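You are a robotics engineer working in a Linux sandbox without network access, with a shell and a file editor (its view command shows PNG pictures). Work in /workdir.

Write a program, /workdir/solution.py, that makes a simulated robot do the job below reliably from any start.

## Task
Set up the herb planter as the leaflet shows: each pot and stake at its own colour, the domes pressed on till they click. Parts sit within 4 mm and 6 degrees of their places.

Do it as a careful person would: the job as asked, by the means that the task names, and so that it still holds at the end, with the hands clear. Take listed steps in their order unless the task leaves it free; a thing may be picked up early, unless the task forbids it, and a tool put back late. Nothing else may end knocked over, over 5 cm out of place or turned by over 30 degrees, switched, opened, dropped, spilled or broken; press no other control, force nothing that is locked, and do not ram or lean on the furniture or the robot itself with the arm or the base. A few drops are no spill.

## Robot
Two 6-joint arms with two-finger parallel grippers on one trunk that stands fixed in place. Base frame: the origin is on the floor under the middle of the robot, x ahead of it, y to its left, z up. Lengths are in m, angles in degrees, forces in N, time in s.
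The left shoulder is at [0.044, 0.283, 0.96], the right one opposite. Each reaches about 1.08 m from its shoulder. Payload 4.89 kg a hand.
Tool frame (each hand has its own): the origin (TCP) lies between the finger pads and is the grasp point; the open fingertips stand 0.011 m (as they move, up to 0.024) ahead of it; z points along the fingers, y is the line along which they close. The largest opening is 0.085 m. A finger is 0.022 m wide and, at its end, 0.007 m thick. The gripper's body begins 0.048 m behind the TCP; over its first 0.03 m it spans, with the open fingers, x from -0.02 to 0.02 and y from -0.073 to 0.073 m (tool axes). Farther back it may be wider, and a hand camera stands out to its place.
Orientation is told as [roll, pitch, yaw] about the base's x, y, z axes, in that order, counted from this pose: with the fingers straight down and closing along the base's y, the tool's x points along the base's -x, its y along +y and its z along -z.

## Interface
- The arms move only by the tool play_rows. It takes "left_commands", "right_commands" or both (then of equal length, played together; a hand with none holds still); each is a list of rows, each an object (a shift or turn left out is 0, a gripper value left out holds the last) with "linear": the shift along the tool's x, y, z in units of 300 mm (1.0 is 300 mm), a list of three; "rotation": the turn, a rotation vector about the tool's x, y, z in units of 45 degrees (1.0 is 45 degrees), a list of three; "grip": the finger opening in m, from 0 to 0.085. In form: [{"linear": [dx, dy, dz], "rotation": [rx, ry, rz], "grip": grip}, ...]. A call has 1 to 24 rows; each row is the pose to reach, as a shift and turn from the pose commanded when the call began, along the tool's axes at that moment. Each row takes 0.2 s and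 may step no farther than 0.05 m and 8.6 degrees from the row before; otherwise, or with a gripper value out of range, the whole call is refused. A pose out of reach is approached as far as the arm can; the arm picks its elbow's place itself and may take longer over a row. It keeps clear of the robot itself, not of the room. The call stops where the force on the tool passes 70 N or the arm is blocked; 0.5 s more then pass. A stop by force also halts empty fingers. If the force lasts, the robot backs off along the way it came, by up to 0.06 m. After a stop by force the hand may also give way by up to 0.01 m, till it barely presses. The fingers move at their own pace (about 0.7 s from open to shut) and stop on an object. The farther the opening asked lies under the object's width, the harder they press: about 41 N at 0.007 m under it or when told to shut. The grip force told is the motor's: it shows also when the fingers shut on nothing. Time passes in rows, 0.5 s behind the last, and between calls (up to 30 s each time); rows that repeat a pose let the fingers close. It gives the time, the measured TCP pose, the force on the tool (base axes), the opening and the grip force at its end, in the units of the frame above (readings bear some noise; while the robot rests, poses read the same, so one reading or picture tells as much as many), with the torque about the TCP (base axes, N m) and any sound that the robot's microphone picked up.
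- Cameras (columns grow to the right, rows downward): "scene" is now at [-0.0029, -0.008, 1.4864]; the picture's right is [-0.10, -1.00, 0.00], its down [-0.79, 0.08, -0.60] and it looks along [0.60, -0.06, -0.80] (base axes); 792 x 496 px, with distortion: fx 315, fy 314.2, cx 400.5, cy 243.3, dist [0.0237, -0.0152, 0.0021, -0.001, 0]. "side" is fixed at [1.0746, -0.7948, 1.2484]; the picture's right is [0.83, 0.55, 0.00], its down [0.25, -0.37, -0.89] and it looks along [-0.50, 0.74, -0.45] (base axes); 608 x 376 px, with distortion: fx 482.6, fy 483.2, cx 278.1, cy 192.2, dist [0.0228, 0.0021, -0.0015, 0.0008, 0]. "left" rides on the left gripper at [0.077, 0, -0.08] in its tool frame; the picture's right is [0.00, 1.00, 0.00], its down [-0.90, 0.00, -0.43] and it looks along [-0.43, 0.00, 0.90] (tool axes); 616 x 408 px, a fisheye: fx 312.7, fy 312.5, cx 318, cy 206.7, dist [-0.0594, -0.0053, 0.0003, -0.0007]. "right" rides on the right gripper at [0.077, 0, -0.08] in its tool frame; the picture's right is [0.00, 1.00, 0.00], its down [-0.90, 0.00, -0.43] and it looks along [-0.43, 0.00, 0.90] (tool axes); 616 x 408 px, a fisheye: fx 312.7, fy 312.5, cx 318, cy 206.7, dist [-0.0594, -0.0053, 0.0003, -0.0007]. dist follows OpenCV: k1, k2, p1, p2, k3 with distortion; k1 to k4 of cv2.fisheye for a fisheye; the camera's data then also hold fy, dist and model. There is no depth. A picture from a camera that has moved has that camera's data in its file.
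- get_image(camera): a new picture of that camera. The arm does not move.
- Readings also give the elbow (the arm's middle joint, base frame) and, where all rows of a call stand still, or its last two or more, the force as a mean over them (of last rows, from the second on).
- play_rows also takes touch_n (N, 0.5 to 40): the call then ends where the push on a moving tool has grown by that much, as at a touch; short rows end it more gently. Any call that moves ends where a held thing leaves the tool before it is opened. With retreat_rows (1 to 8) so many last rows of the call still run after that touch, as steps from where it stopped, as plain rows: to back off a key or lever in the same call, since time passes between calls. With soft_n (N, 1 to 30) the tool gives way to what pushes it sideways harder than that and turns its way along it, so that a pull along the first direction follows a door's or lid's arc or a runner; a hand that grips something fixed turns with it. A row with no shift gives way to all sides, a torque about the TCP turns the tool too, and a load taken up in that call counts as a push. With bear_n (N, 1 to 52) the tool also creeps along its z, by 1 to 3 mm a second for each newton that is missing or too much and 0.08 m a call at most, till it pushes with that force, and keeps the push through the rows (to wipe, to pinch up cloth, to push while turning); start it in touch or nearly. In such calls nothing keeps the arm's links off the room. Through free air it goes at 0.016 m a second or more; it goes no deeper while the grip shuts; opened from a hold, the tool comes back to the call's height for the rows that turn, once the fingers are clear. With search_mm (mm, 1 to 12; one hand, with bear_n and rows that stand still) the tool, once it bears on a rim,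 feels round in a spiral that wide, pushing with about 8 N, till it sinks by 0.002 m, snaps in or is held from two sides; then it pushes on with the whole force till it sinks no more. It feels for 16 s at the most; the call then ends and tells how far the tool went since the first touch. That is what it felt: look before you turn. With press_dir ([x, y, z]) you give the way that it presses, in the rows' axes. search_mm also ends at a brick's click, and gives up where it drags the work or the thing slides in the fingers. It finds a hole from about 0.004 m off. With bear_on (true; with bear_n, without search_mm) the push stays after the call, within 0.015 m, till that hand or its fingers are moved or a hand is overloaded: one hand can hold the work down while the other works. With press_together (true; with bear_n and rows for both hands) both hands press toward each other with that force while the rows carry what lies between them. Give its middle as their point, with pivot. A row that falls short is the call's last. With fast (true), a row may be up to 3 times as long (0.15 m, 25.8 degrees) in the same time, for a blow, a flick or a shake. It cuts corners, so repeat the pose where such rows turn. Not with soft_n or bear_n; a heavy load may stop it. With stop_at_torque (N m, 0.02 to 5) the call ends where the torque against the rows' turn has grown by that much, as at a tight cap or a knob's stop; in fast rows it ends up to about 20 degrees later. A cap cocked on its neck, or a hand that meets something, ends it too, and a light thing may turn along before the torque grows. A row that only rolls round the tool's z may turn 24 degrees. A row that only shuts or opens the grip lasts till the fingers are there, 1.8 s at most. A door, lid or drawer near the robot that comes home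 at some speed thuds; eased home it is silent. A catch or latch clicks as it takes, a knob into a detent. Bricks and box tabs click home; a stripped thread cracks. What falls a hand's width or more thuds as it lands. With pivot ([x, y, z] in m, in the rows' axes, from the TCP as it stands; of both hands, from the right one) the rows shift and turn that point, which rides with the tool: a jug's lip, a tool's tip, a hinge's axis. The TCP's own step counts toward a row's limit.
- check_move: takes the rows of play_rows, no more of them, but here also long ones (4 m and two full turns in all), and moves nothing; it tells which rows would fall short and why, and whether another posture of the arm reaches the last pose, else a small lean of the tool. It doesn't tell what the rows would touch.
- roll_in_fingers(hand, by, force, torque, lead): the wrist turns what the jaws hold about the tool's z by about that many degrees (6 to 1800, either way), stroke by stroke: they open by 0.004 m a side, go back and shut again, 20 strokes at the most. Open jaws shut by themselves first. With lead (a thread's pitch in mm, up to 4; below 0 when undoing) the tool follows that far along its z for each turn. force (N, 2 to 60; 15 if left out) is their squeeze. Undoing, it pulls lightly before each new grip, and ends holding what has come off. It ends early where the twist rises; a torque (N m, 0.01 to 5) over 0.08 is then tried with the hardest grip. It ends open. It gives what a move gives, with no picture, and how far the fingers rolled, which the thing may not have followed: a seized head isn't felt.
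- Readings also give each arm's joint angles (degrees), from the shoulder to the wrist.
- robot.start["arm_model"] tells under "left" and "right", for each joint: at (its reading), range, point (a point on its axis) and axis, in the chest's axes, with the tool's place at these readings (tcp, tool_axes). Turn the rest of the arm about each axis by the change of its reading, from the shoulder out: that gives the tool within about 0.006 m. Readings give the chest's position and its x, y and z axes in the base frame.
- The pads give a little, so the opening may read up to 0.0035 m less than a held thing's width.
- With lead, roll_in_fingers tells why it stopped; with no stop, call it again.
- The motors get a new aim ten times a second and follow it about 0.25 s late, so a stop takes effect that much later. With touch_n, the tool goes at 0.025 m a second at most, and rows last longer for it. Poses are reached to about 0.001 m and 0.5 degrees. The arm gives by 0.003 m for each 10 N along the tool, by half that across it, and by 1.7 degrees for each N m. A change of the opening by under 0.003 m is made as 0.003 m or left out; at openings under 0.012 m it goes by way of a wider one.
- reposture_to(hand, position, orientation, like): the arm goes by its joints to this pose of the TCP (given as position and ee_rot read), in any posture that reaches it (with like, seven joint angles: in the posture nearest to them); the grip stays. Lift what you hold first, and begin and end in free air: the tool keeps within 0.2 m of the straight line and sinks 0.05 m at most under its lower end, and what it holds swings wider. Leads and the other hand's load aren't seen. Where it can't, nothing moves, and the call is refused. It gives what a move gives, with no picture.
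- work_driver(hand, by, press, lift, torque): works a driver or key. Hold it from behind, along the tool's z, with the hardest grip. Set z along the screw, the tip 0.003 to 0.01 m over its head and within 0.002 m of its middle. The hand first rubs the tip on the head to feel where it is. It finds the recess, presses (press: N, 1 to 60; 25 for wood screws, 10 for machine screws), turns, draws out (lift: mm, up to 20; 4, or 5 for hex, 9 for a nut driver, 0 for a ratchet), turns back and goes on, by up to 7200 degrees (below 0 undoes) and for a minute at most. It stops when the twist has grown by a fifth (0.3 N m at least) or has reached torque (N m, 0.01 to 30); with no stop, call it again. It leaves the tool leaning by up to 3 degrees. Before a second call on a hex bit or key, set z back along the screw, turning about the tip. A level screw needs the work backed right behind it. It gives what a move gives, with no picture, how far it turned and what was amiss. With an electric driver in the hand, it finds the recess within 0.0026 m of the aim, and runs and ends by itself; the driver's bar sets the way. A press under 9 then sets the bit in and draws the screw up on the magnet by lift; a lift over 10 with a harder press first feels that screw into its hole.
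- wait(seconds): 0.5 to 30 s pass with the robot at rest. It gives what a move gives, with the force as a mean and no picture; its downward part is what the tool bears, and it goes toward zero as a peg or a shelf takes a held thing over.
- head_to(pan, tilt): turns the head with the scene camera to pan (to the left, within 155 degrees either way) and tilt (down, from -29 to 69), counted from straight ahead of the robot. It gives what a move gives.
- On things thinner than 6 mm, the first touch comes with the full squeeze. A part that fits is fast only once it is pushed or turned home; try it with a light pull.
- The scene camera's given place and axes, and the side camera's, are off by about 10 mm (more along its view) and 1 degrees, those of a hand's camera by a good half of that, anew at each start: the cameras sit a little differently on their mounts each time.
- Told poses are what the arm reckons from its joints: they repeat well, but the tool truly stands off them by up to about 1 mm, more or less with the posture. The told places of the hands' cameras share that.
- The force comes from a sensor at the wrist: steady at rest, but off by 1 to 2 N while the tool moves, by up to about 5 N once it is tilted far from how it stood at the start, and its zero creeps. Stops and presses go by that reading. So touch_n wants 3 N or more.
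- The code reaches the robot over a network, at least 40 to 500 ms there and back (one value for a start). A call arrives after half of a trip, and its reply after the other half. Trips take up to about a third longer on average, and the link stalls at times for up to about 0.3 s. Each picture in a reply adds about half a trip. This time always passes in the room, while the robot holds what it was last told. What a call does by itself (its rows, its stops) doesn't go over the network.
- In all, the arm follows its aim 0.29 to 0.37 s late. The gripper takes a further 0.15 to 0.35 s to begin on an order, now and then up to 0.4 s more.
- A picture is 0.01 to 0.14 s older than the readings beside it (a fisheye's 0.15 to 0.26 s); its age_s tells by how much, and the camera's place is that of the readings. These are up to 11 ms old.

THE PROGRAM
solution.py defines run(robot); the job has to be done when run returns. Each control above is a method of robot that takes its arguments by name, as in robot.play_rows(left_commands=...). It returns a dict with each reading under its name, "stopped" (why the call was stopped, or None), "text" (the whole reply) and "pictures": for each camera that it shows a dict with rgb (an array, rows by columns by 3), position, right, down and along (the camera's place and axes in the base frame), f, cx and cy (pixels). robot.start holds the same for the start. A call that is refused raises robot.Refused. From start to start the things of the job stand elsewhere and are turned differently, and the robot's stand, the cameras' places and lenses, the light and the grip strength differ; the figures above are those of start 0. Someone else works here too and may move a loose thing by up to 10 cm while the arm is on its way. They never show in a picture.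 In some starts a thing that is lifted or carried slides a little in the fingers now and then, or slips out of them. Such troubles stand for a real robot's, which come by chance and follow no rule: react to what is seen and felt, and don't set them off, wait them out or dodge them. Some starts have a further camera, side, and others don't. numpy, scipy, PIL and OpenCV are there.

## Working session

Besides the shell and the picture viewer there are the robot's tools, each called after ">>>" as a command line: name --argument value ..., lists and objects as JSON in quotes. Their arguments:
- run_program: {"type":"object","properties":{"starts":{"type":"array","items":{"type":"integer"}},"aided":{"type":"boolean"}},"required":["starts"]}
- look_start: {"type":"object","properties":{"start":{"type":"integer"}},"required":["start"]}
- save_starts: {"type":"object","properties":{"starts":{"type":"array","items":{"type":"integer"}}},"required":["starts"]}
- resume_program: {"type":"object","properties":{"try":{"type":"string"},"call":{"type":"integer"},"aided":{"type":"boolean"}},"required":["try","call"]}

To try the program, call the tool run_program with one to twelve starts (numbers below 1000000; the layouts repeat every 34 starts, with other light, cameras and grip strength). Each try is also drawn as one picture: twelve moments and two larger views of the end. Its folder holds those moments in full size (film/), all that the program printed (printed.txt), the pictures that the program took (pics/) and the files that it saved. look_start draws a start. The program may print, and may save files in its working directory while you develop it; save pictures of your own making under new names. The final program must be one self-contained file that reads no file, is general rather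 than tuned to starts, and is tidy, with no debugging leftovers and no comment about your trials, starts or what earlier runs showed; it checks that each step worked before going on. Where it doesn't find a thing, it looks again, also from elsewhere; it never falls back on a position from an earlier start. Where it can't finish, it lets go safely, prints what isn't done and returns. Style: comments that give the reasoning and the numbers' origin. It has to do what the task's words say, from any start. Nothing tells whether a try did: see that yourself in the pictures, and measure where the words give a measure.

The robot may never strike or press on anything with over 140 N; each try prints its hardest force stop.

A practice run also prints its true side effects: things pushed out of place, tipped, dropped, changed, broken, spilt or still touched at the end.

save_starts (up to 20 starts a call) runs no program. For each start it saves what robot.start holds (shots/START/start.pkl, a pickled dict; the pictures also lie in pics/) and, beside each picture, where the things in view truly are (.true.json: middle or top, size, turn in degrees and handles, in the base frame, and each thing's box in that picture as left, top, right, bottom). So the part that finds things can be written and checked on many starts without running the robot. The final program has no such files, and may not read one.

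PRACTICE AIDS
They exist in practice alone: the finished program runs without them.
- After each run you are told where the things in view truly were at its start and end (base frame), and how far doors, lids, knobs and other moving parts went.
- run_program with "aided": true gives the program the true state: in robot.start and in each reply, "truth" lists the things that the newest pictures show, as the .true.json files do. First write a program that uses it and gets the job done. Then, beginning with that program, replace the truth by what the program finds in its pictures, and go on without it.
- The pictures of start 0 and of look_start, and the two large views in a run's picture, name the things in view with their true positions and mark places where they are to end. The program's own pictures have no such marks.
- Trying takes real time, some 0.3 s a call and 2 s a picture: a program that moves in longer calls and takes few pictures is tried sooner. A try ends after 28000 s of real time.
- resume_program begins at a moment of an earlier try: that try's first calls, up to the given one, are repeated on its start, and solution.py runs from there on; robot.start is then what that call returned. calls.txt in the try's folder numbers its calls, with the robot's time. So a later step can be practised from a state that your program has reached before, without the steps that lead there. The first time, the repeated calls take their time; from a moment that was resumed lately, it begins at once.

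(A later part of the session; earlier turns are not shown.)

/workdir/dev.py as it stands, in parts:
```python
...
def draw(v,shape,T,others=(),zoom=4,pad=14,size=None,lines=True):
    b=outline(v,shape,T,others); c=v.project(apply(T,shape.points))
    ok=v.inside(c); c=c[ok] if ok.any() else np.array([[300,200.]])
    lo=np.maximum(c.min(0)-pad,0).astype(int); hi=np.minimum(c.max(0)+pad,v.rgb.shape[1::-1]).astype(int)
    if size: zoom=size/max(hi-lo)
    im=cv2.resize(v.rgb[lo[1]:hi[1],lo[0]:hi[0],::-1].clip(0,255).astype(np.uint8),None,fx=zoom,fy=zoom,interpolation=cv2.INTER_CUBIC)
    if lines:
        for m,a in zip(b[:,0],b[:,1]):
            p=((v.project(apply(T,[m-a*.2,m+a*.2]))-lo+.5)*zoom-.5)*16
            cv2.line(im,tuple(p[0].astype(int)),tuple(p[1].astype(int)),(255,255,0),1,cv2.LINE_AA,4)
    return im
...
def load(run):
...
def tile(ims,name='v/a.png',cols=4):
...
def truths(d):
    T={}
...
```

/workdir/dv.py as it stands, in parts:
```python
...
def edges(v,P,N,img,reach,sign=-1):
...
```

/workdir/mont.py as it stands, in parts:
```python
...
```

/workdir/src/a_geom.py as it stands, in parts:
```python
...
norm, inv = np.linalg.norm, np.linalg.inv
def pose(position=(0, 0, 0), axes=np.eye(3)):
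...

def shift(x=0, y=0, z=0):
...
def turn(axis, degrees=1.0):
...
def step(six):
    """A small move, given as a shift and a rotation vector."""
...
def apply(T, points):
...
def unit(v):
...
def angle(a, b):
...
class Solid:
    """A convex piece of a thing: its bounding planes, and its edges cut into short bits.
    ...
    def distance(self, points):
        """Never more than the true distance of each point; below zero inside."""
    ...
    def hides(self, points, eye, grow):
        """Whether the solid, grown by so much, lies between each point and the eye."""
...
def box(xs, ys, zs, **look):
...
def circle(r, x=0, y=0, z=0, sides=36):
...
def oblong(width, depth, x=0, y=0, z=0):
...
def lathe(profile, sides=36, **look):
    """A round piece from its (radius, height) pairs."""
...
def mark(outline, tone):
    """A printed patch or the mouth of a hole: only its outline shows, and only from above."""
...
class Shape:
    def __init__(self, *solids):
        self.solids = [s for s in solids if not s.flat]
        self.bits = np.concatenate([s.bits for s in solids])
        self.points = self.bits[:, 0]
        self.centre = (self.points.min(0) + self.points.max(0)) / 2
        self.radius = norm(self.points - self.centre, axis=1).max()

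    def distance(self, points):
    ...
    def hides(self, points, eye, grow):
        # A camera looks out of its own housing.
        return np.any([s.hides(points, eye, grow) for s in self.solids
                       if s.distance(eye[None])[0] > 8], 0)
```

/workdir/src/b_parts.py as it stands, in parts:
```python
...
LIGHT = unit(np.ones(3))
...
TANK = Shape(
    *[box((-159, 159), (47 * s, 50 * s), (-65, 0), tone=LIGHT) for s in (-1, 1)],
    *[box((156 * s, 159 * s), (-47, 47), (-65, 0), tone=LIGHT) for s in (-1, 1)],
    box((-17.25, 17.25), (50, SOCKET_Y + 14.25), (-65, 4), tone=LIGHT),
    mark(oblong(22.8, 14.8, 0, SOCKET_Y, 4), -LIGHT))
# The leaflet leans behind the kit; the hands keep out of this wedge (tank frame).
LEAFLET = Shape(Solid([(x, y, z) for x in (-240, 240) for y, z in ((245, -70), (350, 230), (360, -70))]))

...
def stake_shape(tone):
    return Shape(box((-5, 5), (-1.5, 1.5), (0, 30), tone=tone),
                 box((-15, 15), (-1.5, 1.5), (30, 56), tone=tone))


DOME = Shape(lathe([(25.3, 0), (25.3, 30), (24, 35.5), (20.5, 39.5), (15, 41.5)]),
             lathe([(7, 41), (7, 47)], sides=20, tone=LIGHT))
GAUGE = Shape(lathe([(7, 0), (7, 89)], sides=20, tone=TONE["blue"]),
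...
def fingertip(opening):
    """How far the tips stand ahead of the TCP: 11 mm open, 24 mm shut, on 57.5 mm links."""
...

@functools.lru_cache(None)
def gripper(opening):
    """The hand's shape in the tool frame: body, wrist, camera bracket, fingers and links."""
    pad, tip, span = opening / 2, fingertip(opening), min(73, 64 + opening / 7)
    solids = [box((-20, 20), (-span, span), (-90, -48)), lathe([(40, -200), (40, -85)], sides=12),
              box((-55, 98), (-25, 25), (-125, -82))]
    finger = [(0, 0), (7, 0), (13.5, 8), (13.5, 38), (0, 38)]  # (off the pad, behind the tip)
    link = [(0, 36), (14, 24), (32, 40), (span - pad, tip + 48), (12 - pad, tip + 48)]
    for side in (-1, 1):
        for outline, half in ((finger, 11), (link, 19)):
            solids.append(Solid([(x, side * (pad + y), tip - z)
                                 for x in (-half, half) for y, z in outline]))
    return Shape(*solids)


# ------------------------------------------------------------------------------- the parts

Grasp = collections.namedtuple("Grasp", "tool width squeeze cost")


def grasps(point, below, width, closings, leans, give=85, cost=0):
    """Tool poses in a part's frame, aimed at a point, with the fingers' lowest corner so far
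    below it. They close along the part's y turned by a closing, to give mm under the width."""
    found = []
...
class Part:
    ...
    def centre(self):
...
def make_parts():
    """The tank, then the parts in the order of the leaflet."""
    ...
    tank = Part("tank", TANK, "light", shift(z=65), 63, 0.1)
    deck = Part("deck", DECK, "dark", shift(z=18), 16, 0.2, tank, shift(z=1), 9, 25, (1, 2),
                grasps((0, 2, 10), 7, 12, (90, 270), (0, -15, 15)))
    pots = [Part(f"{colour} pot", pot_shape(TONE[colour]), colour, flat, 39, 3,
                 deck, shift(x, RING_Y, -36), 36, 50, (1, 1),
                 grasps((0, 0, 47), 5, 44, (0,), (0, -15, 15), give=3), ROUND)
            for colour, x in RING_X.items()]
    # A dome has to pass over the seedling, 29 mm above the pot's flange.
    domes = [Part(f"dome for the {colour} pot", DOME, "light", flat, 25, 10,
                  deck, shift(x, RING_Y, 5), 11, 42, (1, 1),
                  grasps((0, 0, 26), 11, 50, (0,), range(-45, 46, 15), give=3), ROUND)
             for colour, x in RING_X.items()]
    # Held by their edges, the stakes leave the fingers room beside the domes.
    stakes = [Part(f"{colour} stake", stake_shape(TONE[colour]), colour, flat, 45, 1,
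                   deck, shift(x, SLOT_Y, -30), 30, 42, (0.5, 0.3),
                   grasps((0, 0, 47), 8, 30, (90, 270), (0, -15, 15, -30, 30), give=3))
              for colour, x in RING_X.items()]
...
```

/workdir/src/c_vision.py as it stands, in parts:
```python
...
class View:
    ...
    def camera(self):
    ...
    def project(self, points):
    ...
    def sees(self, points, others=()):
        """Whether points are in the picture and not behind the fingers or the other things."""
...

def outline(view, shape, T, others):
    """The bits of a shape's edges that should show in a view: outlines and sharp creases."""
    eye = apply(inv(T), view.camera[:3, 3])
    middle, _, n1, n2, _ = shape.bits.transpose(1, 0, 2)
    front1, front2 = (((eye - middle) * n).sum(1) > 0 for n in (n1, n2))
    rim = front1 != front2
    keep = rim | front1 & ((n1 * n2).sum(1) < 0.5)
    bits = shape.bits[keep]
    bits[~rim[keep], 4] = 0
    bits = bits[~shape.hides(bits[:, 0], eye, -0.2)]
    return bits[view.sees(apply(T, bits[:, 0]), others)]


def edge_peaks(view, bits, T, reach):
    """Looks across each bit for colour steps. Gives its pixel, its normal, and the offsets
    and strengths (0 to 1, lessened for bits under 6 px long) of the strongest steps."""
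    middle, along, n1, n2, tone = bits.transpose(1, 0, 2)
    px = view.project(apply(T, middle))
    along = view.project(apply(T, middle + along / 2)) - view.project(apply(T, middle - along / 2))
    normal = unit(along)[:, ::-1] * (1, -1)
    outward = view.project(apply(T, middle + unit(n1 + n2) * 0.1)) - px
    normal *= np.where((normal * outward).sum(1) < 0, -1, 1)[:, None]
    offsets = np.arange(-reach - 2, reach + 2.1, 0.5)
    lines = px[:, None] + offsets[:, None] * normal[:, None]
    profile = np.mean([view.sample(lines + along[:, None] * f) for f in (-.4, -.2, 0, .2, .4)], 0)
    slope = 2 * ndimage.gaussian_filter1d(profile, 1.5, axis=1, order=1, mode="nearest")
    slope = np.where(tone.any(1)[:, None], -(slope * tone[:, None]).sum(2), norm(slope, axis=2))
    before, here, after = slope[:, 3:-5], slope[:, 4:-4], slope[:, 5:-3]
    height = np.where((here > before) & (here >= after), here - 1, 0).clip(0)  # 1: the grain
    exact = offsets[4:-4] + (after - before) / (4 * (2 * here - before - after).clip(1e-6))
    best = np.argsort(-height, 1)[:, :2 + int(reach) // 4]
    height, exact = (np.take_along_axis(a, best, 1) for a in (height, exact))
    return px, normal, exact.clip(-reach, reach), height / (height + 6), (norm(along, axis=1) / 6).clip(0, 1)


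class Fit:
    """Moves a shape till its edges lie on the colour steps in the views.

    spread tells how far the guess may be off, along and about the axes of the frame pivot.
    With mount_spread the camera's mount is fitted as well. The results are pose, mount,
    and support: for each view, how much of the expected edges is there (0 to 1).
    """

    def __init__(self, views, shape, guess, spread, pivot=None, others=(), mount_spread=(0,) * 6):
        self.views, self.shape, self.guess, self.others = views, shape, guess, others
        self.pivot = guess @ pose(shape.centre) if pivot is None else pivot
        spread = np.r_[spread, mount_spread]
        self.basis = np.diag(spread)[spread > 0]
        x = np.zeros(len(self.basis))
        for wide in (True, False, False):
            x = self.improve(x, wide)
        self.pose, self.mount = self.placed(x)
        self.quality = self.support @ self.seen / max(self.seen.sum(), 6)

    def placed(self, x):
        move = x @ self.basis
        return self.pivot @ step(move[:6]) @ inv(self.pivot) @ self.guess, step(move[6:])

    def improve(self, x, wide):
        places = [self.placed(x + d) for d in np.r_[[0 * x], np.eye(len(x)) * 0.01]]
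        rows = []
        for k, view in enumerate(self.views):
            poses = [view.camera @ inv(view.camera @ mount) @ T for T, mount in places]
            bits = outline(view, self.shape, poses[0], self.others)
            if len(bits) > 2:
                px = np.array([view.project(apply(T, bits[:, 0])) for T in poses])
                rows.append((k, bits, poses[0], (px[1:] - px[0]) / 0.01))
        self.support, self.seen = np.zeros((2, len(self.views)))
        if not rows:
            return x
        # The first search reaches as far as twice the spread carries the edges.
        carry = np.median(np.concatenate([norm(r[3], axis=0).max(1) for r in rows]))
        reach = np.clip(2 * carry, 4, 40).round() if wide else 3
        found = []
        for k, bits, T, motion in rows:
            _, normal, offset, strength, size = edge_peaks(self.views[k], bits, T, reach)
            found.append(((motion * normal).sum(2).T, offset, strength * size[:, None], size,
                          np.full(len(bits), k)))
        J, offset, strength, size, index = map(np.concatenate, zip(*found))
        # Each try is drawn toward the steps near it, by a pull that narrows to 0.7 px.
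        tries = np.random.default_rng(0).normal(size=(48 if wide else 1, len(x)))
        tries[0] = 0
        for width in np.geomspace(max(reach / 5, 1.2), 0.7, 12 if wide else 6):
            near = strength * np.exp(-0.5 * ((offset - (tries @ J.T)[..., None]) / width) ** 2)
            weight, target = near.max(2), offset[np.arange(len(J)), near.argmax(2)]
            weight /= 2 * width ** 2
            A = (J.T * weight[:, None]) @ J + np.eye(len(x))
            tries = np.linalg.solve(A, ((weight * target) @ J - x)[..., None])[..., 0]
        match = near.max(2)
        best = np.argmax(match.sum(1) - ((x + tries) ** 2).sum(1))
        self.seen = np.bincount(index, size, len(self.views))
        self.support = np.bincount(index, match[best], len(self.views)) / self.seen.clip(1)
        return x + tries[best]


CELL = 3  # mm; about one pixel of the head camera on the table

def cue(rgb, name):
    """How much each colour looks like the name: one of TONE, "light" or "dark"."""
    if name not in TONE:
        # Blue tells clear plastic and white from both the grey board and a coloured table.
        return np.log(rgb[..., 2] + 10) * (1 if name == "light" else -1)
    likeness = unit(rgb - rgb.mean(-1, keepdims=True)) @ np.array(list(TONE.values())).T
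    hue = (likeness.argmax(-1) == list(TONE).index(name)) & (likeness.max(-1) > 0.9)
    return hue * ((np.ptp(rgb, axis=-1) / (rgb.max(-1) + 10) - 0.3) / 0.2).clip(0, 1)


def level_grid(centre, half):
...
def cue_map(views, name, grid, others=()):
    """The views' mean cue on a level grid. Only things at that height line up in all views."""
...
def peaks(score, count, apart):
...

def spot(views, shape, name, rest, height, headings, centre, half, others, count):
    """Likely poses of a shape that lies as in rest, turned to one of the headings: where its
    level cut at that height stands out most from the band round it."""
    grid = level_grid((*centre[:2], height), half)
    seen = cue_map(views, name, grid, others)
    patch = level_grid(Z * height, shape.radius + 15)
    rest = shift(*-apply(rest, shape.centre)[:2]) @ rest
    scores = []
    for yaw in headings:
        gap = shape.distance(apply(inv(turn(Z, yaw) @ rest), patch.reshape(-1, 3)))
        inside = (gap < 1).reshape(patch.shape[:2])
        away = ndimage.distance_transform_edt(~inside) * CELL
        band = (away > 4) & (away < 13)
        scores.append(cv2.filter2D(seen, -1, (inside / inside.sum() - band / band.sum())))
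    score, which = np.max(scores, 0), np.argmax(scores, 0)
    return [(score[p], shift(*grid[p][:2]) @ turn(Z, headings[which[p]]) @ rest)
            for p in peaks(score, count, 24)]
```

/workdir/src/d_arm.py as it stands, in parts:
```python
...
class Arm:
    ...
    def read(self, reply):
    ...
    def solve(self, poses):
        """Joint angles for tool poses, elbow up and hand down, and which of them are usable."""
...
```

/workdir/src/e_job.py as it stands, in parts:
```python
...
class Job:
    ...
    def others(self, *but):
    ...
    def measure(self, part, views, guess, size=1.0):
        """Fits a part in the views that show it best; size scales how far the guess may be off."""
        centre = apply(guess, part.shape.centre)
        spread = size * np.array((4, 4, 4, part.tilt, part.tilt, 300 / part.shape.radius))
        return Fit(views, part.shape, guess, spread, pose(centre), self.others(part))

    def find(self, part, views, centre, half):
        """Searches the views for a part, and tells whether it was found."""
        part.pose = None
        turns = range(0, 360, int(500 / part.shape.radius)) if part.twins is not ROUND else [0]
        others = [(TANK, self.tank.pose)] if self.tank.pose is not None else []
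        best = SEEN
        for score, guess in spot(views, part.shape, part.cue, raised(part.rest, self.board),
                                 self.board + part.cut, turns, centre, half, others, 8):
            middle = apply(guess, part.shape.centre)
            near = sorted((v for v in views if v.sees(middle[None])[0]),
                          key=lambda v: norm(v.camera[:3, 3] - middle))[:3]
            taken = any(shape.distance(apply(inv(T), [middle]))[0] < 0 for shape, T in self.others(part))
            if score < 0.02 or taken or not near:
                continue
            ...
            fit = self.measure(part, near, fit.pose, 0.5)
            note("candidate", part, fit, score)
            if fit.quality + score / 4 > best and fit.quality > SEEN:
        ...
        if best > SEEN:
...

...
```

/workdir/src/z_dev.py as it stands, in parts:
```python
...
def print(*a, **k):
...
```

View /workdir/v/a.png

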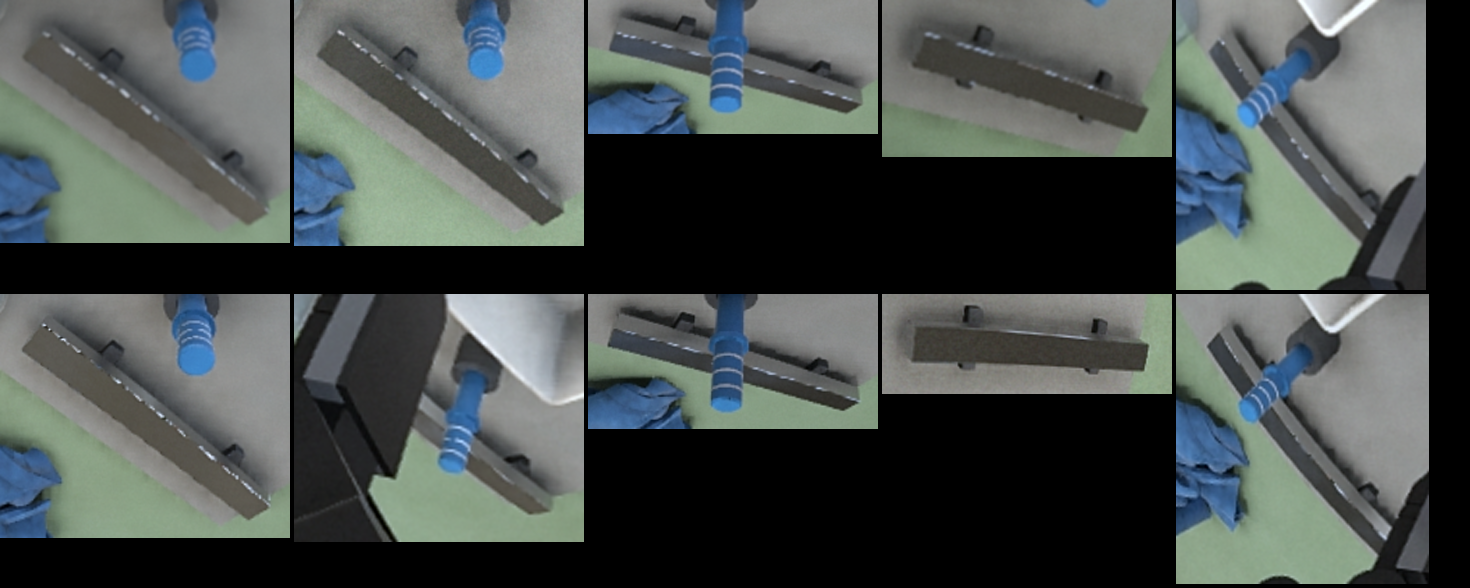

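```bash
cd /workdir && python3 - <<'EOF'
def sub(p,a,b,n=1):
    s=open(p).read(); assert s.count(a)>=1,(p,a); open(p,'w').write(s.replace(a,b))
p='src/a_geom.py'
sub(p,"""        # A camera looks out of its own housing.
        return np.any([s.hides(points, eye, grow) for s in self.solids
                       if s.distance(eye[None])[0] > 8], 0)""","""        return np.any([s.hides(points, eye, grow) for s in self.solids], 0)""")
sub(p,"""        self.points = self.bits[:, 0]
""","""        self.printed = np.concatenate([np.full(len(s.bits), s.flat) for s in solids])
        self.points = self.bits[:, 0]
""")
p='src/b_parts.py'
sub(p,'''@functools.lru_cache(None)
def gripper(opening):
    """The hand's shape in the tool frame: body, wrist, camera bracket, fingers and links."""
    pad, tip, span = opening / 2, fingertip(opening), min(73, 64 + opening / 7)
    solids = [box((-20, 20), (-span, span), (-90, -48)), lathe([(40, -200), (40, -85)], sides=12),
              box((-55, 98), (-25, 25), (-125, -82))]
''','''@functools.lru_cache(None)
def gripper(opening):
    """The gripper's shape in the tool frame: its body, fingers and links."""
    pad, tip, span = opening / 2, fingertip(opening), min(73, 64 + opening / 7)
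    solids = [box((-20, 20), (-span, span), (-90, -48))]
''')
sub(p,'''    return Shape(*solids)


# ---''','''    return Shape(*solids)


@functools.lru_cache(None)
def hand(opening):
    """The gripper with the wrist and the camera's bracket behind it."""
    return Shape(*gripper(opening).solids, lathe([(40, -200), (40, -85)], sides=12),
                 box((-55, 98), (-25, 25), (-125, -82)))


# ---''')
sub(p,'''    return Shape(box((-5, 5), (-1.5, 1.5), (0, 30), tone=tone),
                 box((-15, 15), (-1.5, 1.5), (30, 56), tone=tone))''','''    stem = np.r_[oblong(1, 3), oblong(10, 3, z=7), oblong(10, 3, z=30)]
    return Shape(Solid(stem, tone), box((-15, 15), (-1.5, 1.5), (30, 56), tone=tone))''')
sub(p,"""             lathe([(7, 41), (7, 47)], sides=20, tone=LIGHT))""","""             lathe([(6.5, 41), (6.5, 46.9)], sides=12), mark(circle(7, z=47), LIGHT))""")
sub(p,'''DOME, "light", flat, 25, 10,''','''DOME, "light", flat, 45, 10,''')
sub(p,"""LEAFLET = Shape(Solid([(x, y, z) for x in (-240, 240) for y, z in ((245, -70), (350, 230), (360, -70))]))""",
"""LEAFLET = Shape(*[Solid([(x + dx, y, z) for dx in (0, 48) for y, z in ((235, -70), (350, 230), (400, -70))])
                  for x in range(-240, 240, 48)])""")
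p='src/c_vision.py'
s=open(p).read()
a=s.index('def outline('); b=s.index('def edge_peaks')
s=s[:a]+'''def outline(view, shape, T, others):
    """The bits of a shape's edges that should show in a view, and which of them are plain:
    marks and the outline against the background. Creases and edges before the thing's own
    body may be faint."""
    eye = apply(inv(T), view.camera[:3, 3])
    middle, _, n1, n2, _ = shape.bits.transpose(1, 0, 2)
    front1, front2 = (((eye - middle) * n).sum(1) > 0 for n in (n1, n2))
    keep = (front1 != front2) | front1 & ((n1 * n2).sum(1) < 0.5)
    keep[keep] = ~shape.hides(middle[keep], eye, -0.2)
    keep[keep] = view.sees(apply(T, middle[keep]), others)
    beside = (middle + unit(n1 + n2) / 2)[keep]
    plain = (front1 != front2)[keep] & (shape.printed[keep] | ~shape.hides(beside, 2 * beside - eye, 0))
    bits = shape.bits[keep]
    bits[~plain, 4] = 0
    return bits, plain


'''+s[b:]
a=s.index('class Fit'); b=s.index('CELL = 3')
s=s[:a]+'''class Fit:
    """Moves a shape till its edges lie on the colour steps in the views.

    spread tells how far the guess may be off, along and about the axes of the frame pivot.
    With mount_spread the camera's mount is fitted as well. The results are pose, mount,
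    and support: for each view, how much of the plain edges is there (0 to 1).
    """

    SWELL = 0.4  # px by which blur and glare may shift all of an outline outward or inward

    def __init__(self, views, shape, guess, spread, pivot=None, others=(), mount_spread=(0,) * 6):
        self.views, self.shape, self.guess, self.others = views, shape, guess, others
        self.pivot = guess @ pose(shape.centre) if pivot is None else pivot
        spread = np.r_[spread, mount_spread]
        self.basis = np.diag(spread)[spread > 0]
        x = np.zeros(len(self.basis))
        for wide in (True, False, False):
            x = self.improve(x, wide)
        self.pose, self.mount = self.placed(x)
        self.quality = self.support @ self.seen / max(self.seen.sum(), 6)

    def placed(self, x):
        move = x @ self.basis
        return self.pivot @ step(move[:6]) @ inv(self.pivot) @ self.guess, step(move[6:])

    def improve(self, x, wide):
        places = [self.placed(x + d) for d in np.r_[[0 * x], np.eye(len(x)) * 0.01]]
        rows = []
        for k, view in enumerate(self.views):
            poses = [view.camera @ inv(view.camera @ mount) @ T for T, mount in places]
            bits, plain = outline(view, self.shape, poses[0], self.others)
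            if len(bits) > 2:
                px = np.array([view.project(apply(T, bits[:, 0])) for T in poses])
                rows.append(((px[1:] - px[0]) / 0.01, k, bits, plain, poses[0]))
        self.support, self.seen = np.zeros((2, len(self.views)))
        if not rows:
            return x
        # The first search reaches as far as twice the spread carries the edges.
        carry = np.median(np.concatenate([norm(row[0], axis=0).max(1) for row in rows]))
        reach = np.clip(2 * carry, 4, 40).round() if wide else 3
        found = []
        for motion, k, bits, plain, T in rows:
            normal, offset, strength, size = edge_peaks(self.views[k], bits, T, reach)
            found.append((np.c_[(motion * normal).sum(2).T, self.SWELL * plain], offset,
                          strength * size[:, None], size, plain, np.full(len(bits), k)))
        J, offset, strength, size, plain, index = map(np.concatenate, zip(*found))
        # Each try is drawn toward the steps near it, by a pull that narrows to 0.7 px.
        x = np.r_[x, 0]
        tries = np.random.default_rng(0).normal(size=(64 if wide else 1, len(x)))
        tries[0] = 0
        for width in np.geomspace(max(reach / 5, 1.2), 0.7, 12 if wide else 6):
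            near = strength * np.exp(-0.5 * ((offset - (tries @ J.T)[..., None]) / width) ** 2)
            weight, target = near.max(2), offset[np.arange(len(J)), near.argmax(2)]
            weight /= 2 * width ** 2
            A = (J.T * weight[:, None]) @ J + np.eye(len(x))
            tries = np.linalg.solve(A, ((weight * target) @ J - x)[..., None])[..., 0]
        match = near.max(2)
        best = np.argmax(match.sum(1) - ((x + tries) ** 2).sum(1))
        self.seen = np.bincount(index, size * plain, len(self.views))
        self.support = np.bincount(index, match[best] * plain, len(self.views)) / self.seen.clip(1)
        return (x + tries[best])[:-1]


'''+s[b:]
s=s.replace('''Gives its pixel, its normal, and the offsets
    and strengths (0 to 1, lessened for bits under 6 px long) of the strongest steps."""''','''Gives its outward normal in the picture, the
    offsets and strengths (0 to 1) of the strongest steps, and its weight (less under 6 px)."""''')
s=s.replace("return px, normal, exact.clip","return normal, exact.clip")
s=s.replace('''        # Blue tells clear plastic and white from both the grey board and a coloured table.
        return np.log(rgb[..., 2] + 10) * (1 if name == "light" else -1)''','''        return np.log(rgb.min(-1) + 10) if name == "light" else -np.log(rgb.max(-1) + 10)''')
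a=s.index('def spot(')
s=s[:a]+'''def spot(views, shape, name, rest, height, headings, centre, half, others, count):
    """Likely poses of a shape that lies as in rest, turned to one of the headings: where its
    level cut at that height stands out from the band round it on all four sides."""
    grid = level_grid((*centre[:2], height), half)
    seen = cue_map(views, name, grid, others)
    patch = level_grid(Z * height, shape.radius + 15)
    rest = shift(*-apply(rest, shape.centre)[:2]) @ rest
    scores = []
    for yaw in headings:
        gap = shape.distance(apply(inv(turn(Z, yaw) @ rest), patch.reshape(-1, 3)))
        inside = (gap < 1).reshape(patch.shape[:2])
        away, nearest = ndimage.distance_transform_edt(~inside, CELL, return_indices=True)
        dx, dy = np.indices(inside.shape) - nearest
        side = np.round((np.degrees(np.arctan2(dy, dx)) - yaw) / 90) % 4
        bands = [(away > 4) & (away < 13) & (side == k) for k in range(4)]
        scores.append(np.min([cv2.filter2D(seen, -1, inside / inside.sum() - band / band.sum())
                              for band in bands], 0))
    score, which = np.max(scores, 0), np.argmax(scores, 0)
    return [(score[p], shift(*grid[p][:2]) @ turn(Z, headings[which[p]]) @ rest)
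            for p in peaks(score, count, 24)]


'''
open(p,'w').write(s)
p='src/e_job.py'
sub(p,'''        centre = apply(guess, part.shape.centre)
        spread = size''','''        centre = apply(guess, (0, 0, 47) if part.shape is DOME else part.shape.centre)
        spread = size''')
sub(p,'''for shape, T in self.others(part))
            if score''','''for shape, T in self.others(part) + others)
            if score''')
sub(p,"others = [(TANK, self.tank.pose)] if","others = [(TANK, self.tank.pose), (LEAFLET, self.tank.pose)] if")
sub('dev.py','b=outline(v,shape,T,others);','b,pl=outline(v,shape,T,others);')
sub('dev.py','for m,a in zip(b[:,0],b[:,1]):','for m,a,q in zip(b[:,0],b[:,1],pl):')
sub('dev.py','(255,255,0),1,cv2','(255,255,0) if q else (255,0,255),1,cv2')
EOF
cat >> dev.py <<'EOF'
NAMES = {'green': 'basil', 'yellow': 'dill', 'purple': 'thyme', 'red': 'cress'}
def terr(part,T,tr,K):
    n=part.name.split()
    key = 'clear dome' if n[0] == 'dome' else {'deck': 'pot deck', 'gauge': 'water gauge', 'mast': 'lamp mast', 'lamp': 'grow lamp', 'tank': 'none'}.get(n[0]) or NAMES[n[0]] + (' seedling pot' if n[1] == 'pot' else ' stake')
    c = apply(T, {'pot': (0, 0, 35), 'deck': (0, 0, 4)}.get(n[-1] if n[0] != 'dome' else '', part.shape.centre))
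    m=[x for x in tr if x['name']==key]
    if not m: return np.zeros(3),None
    x=min(m,key=lambda x:norm(np.multiply(x['centre'],1e3)-c))
    return K[:3,:3].T@(c-np.multiply(x['centre'],1e3)),x
def fakejob(d):
    class R: start=d['start']
    j=Job(R)
    for a in j.arms: a.mount=d['mounts'][a.side]
    return j
EOF
cat > t10.py <<'EOF'
import dev,sys
from dev import *
np.set_printoptions(precision=1,floatmode='fixed')
for run in sys.argv[1:]:
    d=load(run); vs=d['v'][range(16,22)]; j=fakejob(d); tr=truths(d); e=d['events'][1]; K=e['K']
    j.deck.pose=e['pose']; j.board=e['pose'][2,3]-18
    C=[]
    def note(what,part,*a):
        if what=='candidate': C.append((a[0],a[1]))
    dev.note=note
    print('==',run)
    for p in j.parts:
        if p is j.deck: continue
        C.clear(); t=time.time()
        ok=j.find(p,vs,apply(j.deck.pose,(0,130,0)),520)
        s=''
        if ok:
            er,x=terr(p,p.pose,tr,K); s=f'{er} t{angle(p.pose[:3,2],Z):.0f}/{x and x["tilt"]}'
        print(p.name[-12:].ljust(12),s,' '.join(f"{'*' if norm(terr(p,f.pose,tr,K)[0])<8 else ''}q{f.quality*100:.0f}s{sc*100:.0f}" for f,sc in C),f'{time.time()-t:.1f}s')
EOF
(python3 t10.py 015_start2 016_start0 016_start11 > v/o1.txt 2>&1 &  python3 t10.py 016_start29 016_start31 > v/o2.txt 2>&1; wait); cat v/o1.txt v/o2.txt
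```

```text
== 015_start2
tank         [0.0 0.0 0.0] t0/None *q1s24 *q46s22 *q16s22 *q1s21 *q4s19 *q4s17 *q17s16 *q24s16 11.2s
green pot    [0.1 0.3 1.0] t1/0 *q35s37 q22s22 q5s5 1.2s
yellow pot   [0.1 0.6 0.9] t3/0 *q60s42 q4s40 q32s36 q2s18 q3s5 q2s4 q17s3 1.7s
purple pot   [-0.3  0.7  0.4] t1/0 *q47s31 q13s30 q3s11 1.2s
red pot      [0.3 0.7 0.9] t2/0 *q47s45 q14s33 q2s24 q5s11 q4s5 q4s5 1.6s
he green pot [ 0.5  0.4 -0.1] t0/0 *q35s41 *q44s41 *q43s40 q17s37 *q35s36 q19s30 q14s29 q9s29 1.5s
e yellow pot [0.2 0.3 0.1] t0/0 *q35s41 *q43s40 q17s37 *q35s36 q19s30 q14s29 q9s29 1.3s
e purple pot [0.9 0.7 0.0] t0/0 *q35s41 q17s37 *q35s36 q19s30 q14s29 q9s29 1.1s
 the red pot [1.2 1.8 0.5] t4/0 q17s37 *q35s36 q19s30 q14s29 q9s29 1.0s
green stake  [0.1 0.5 0.2] t0/0 q8s57 *q31s39 q0s6 1.8s
yellow stake [ 0.2  0.5 -0.2] t0/0 *q45s84 q13s69 q4s41 q5s28 q26s25 1.9s
purple stake [-0.8  0.2  1.3] t0/0 q8s64 *q34s62 q11s61 q3s4 q3s4 2.2s
red stake    [0.1 0.2 0.6] t0/0 q12s63 q9s63 *q47s58 q3s48 q1s23 q11s21 2.1s
gauge         *q10s44 q1s24 q1s20 q1s20 q1s15 q4s9 q2s9 q2s9 1.8s
mast         [-609.4 -490.2    1.1] t90/90 q1s56 q3s40 q41s39 q40s35 q10s34 q27s28 q23s26 3.9s
lamp         [ 0.4  0.4 -0.5] t1/0 *q65s85 q55s72 q36s32 q24s31 q2s16 q5s16 q2s10 7.1s
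== 016_start0
tank         [0.0 0.0 0.0] t0/None *q3s28 *q20s26 *q3s25 *q42s20 *q5s20 *q13s18 *q7s17 *q22s17 10.4s
green pot    [-1.6  0.0  1.5] t1/0 *q44s39 q24s23 q7s6 1.2s
yellow pot   [-0.4  0.7 -0.1] t3/0 *q68s43 q42s36 q5s35 q7s29 q3s17 q3s6 q3s4 q3s4 1.9s
purple pot   [-0.2  0.3  0.5] t1/0 *q56s33 q14s28 q5s11 q3s4 1.2s
red pot      [-0.4  0.1  0.9] t2/0 *q52s42 q16s31 q2s10 q2s5 1.2s
he green pot [-0.0  0.9 -1.4] t1/0 q15s38 q18s37 q15s30 q25s29 q29s27 q15s26 q20s23 *q49s22 1.3s
e yellow pot [351.9  94.6   1.8] t4/0 q15s38 q18s37 q15s30 q25s29 q29s27 q15s26 q20s23 1.1s
e purple pot [163.1   9.7  -0.6] t4/0 q15s38 q18s37 q15s30 q25s29 q15s26 q20s23 1.1s
 the red pot  q15s38 q18s37 q15s30 q15s26 q20s23 1.0s
green stake  [-1.2  0.2 -0.1] t0/0 q10s59 *q37s41 1.6s
yellow stake [-0.9  0.4 -0.6] t0/0 *q50s83 q19s75 q5s34 q4s21 q3s21 1.8s
purple stake [-1.6 -0.7  0.7] t0/0 q13s65 *q40s55 q3s5 1.6s
red stake    [-1.3 -0.1  0.0] t0/0 q12s72 q8s63 q12s62 *q56s55 q5s49 1.8s
gauge         *q11s43 q8s30 q4s30 q8s30 q2s30 q8s30 q2s18 q6s18 1.3s
mast         [ 1.2  0.3 -2.1] t90/90 q28s44 q9s34 q16s27 *q70s25 q11s24 q15s24 q10s24 3.9s
lamp         [-1.3 -0.2 -0.3] t1/0 *q62s86 q52s72 q30s32 q38s31 q5s15 q3s10 q3s5 7.4s
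== 016_start11
tank         [0.0 0.0 0.0] t0/None *q18s28 *q3s23 *q45s22 *q19s22 *q3s21 *q5s20 *q4s20 *q4s19 11.0s
green pot    [ 0.1  0.3 -0.2] t2/0 *q26s49 q4s14 q0s9 q1s8 q2s8 q1s8 q0s8 q2s8 2.5s
yellow pot   [ 0.3 -0.1 -1.9] t1/0 q14s58 *q44s49 q41s42 q0s11 q6s11 q1s11 q7s11 q1s11 2.0s
purple pot   [-0.6  0.3  0.6] t0/0 *q33s34 q24s32 q1s16 1.1s
red pot       *q22s41 q15s24 q1s11 q0s11 q2s11 q3s11 q1s11 q1s11 1.9s
he green pot [ 1.4  1.6 -1.0] t4/0 q20s50 *q37s42 q22s39 q13s36 *q39s33 q21s32 q17s32 q23s31 1.1s
e yellow pot [-0.3 -0.3  1.1] t0/0 q20s50 q22s39 q13s36 *q39s33 q21s32 q17s32 q21s31 1.1s
e purple pot  q20s50 q22s39 q13s36 q21s32 q17s32 q21s31 1.1s
 the red pot  q20s50 q22s39 q13s36 q21s32 q17s32 q21s31 1.3s
green stake  [-1.0 -0.4 -0.0] t0/0 q7s63 *q26s61 q5s53 q1s29 q2s27 2.0s
yellow stake [-0.2  0.1 -1.7] t0/0 *q50s77 q14s72 q5s45 q5s38 q5s15 q0s14 1.9s
purple stake [-1.0 -0.6  0.3] t0/0 q2s76 *q25s53 q0s6 1.6s
red stake    [ 0.3  1.3 -2.0] t0/0 *q34s81 q21s73 q6s56 q8s45 q8s22 q4s5 q2s5 2.1s
gauge         q1s54 q0s50 q5s47 q1s46 q6s38 q0s37 q4s36 q6s26 1.3s
mast         [330.6 -57.7  -3.7] t90/90 q7s41 q9s38 q9s38 q6s35 q31s32 q7s32 3.6s
lamp         [-0.8  0.9 -2.5] t1/0 *q54s90 q37s68 q18s29 q28s28 q4s11 q4s11 q2s10 q2s10 7.4s
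== 016_start29
tank         [0.0 0.0 0.0] t0/None *q46s22 *q5s20 *q6s19 *q6s17 *q5s16 *q25s16 *q17s16 *q6s15 11.1s
green pot    [-0.4 -0.3  1.7] t2/0 *q44s34 q24s20 q6s7 1.2s
yellow pot   [-0.2  0.3  0.8] t4/0 *q64s43 q10s39 q41s38 q2s18 q4s6 q3s5 q1s4 q6s4 2.0s
purple pot   [-0.0  0.8  0.6] t1/0 *q53s33 q22s28 q2s12 q1s2 1.4s
red pot      [-0.0  0.7  0.7] t3/0 q15s34 *q52s33 q3s11 q2s11 q1s11 q9s5 q4s5 2.0s
he green pot [346.6  41.4  -3.4] t4/0 q34s32 q25s32 q15s31 q31s27 q16s27 q25s27 q23s26 q16s26 1.3s
e yellow pot [371.7  61.9   0.3] t7/0 q31s32 q15s31 q31s27 q16s27 q25s27 q23s26 q16s26 1.5s
e purple pot [-270.1  -75.9    0.0] t3/0 q15s31 q31s27 q16s27 q25s27 q23s26 q16s26 1.4s
 the red pot [-141.0  -75.8   -0.7] t5/0 q15s31 q16s27 q25s27 q23s26 q16s26 1.3s
green stake  [0.5 0.0 0.2] t0/0 q9s54 *q38s47 q9s15 1.8s
yellow stake [0.4 0.0 0.1] t0/0 *q51s84 q5s36 1.7s
purple stake [-0.5 -0.1  1.0] t0/0 q11s65 *q39s57 q2s6 2.1s
red stake    [ 0.3 -0.3  0.4] t0/0 q10s67 q3s63 *q56s56 q11s50 q1s24 1.9s
gauge         q10s49 q0s19 q1s19 q1s14 q6s14 q2s9 q4s9 q3s9 1.8s
mast         [-616.0 -483.1    0.5] t90/90 q4s53 q6s41 q13s36 q42s34 q37s19 q18s19 3.7s
lamp         [ 0.1  0.8 -0.1] t1/0 *q68s82 q49s71 q35s32 q37s28 q2s17 6.7s
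== 016_start31
tank         [0.0 0.0 0.0] t0/None *q6s21 *q8s19 *q9s19 *q43s19 *q2s18 *q5s18 *q3s18 *q5s18 10.5s
green pot    [ 0.2  0.3 -0.4] t2/0 *q34s54 q34s13 q0s12 q2s9 q5s9 q5s9 q5s9 q2s9 2.0s
yellow pot   [257.3  16.0   8.9] t5/0 *q41s46 q47s36 q2s12 q1s12 q5s12 q4s12 q0s12 q1s12 2.1s
purple pot   [ 0.4 -0.3 -0.3] t2/0 q17s34 *q35s28 q1s16 q1s5 1.2s
red pot       *q25s36 q12s19 q1s13 q1s13 q3s13 q3s13 q1s13 q1s13 2.2s
he green pot [ 1.0 -0.2  1.0] t0/0 q21s45 q35s35 *q61s35 q16s34 *q44s34 q22s31 q20s29 q26s29 1.3s
e yellow pot [ 1.5 -0.2  0.2] t4/0 q21s45 q35s35 q16s34 *q44s34 q22s31 q20s29 q26s29 1.3s
e purple pot [122.0 -30.9  15.2] t4/0 q21s45 q35s35 q16s34 q22s31 q20s29 q26s29 1.3s
 the red pot [-222.5  251.6   -2.0] t13/0 q21s45 q16s34 q22s31 q20s29 q26s29 1.3s
green stake  [ 0.0  0.1 -0.9] t0/0 q9s65 q11s55 *q27s53 q6s52 q1s35 q1s29 q3s13 q4s13 2.2s
yellow stake [ 0.3  0.5 -1.0] t0/0 *q42s82 q7s71 q12s68 q5s67 q13s43 q3s37 q1s21 q4s20 2.1s
purple stake [-0.3 -0.7  0.2] t0/0 q22s75 *q29s47 q2s6 q2s6 q3s6 q1s6 2.1s
red stake    [-0.2 -0.5 -0.0] t1/0 q13s85 *q40s79 q14s64 q8s55 q7s29 q3s17 q2s6 2.2s
gauge        [ 0.5  0.3 -1.3] t0/0 q0s49 q1s47 q1s43 q0s37 *q40s34 q4s26 q4s26 q5s23 1.6s
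mast         [ 0.2 -0.1 -0.7] t90/90 q51s49 q19s45 q16s44 q11s38 q21s37 q9s36 *q70s34 q25s34 4.6s
lamp         [-0.2  0.7 -1.9] t1/0 *q57s82 q49s72 q27s32 q33s31 q7s16 q2s10 7.4s
```

```bash
cd /workdir && cat > t9.py <<'EOF'
from dev import *
ims=[]
P={p.name:p for p in make_parts()}
for run,pn,tn,off in (('015_start2','gauge','water gauge',44.5),('016_start0','gauge','water gauge',44.5),('016_start11','red pot','cress seedling pot',35),('016_start11','green pot','basil seedling pot',35),('016_start11','purple stake','thyme stake',28),('016_start31','green stake','basil stake',28)):
    d=load(run); vs=d['v'][range(16,22)]
    t=[t for t in truths(d) if t['name']==tn][0]
    c=np.multiply(t['centre'],1e3); T=shift(*c)@turn(Z,t['yaw'])@shift(z=-off)
    near=sorted((v for v in vs if v.sees(c[None])[0]),key=lambda v:norm(v.camera[:3,3]-c))[:3]
    f=Fit(near,P[pn].shape,T,(1,1,1,.5,.5,1)); print(run,pn,f.support,f.seen)
    for k in range(3): ims.append(draw(near[k],P[pn].shape,f.pose,size=240) if k<len(near) else np.zeros((5,5,3),np.uint8))
tile(ims,cols=6)
EOF
python3 t9.py
```

```text
015_start2 gauge [0.51 0.43] [28.61 26.32]
016_start0 gauge [0.48 0.45] [27.05 25.71]
016_start11 red pot [0.49 0.  ] [53.7  81.84]
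016_start11 green pot [0.42 0.  ] [54.56 71.38]
016_start11 purple stake [0.19 0.19 0.34] [21.   16.35 18.8 ]
016_start31 green stake [0.36 0.32 0.12] [19.61 20.38 15.5 ]
```

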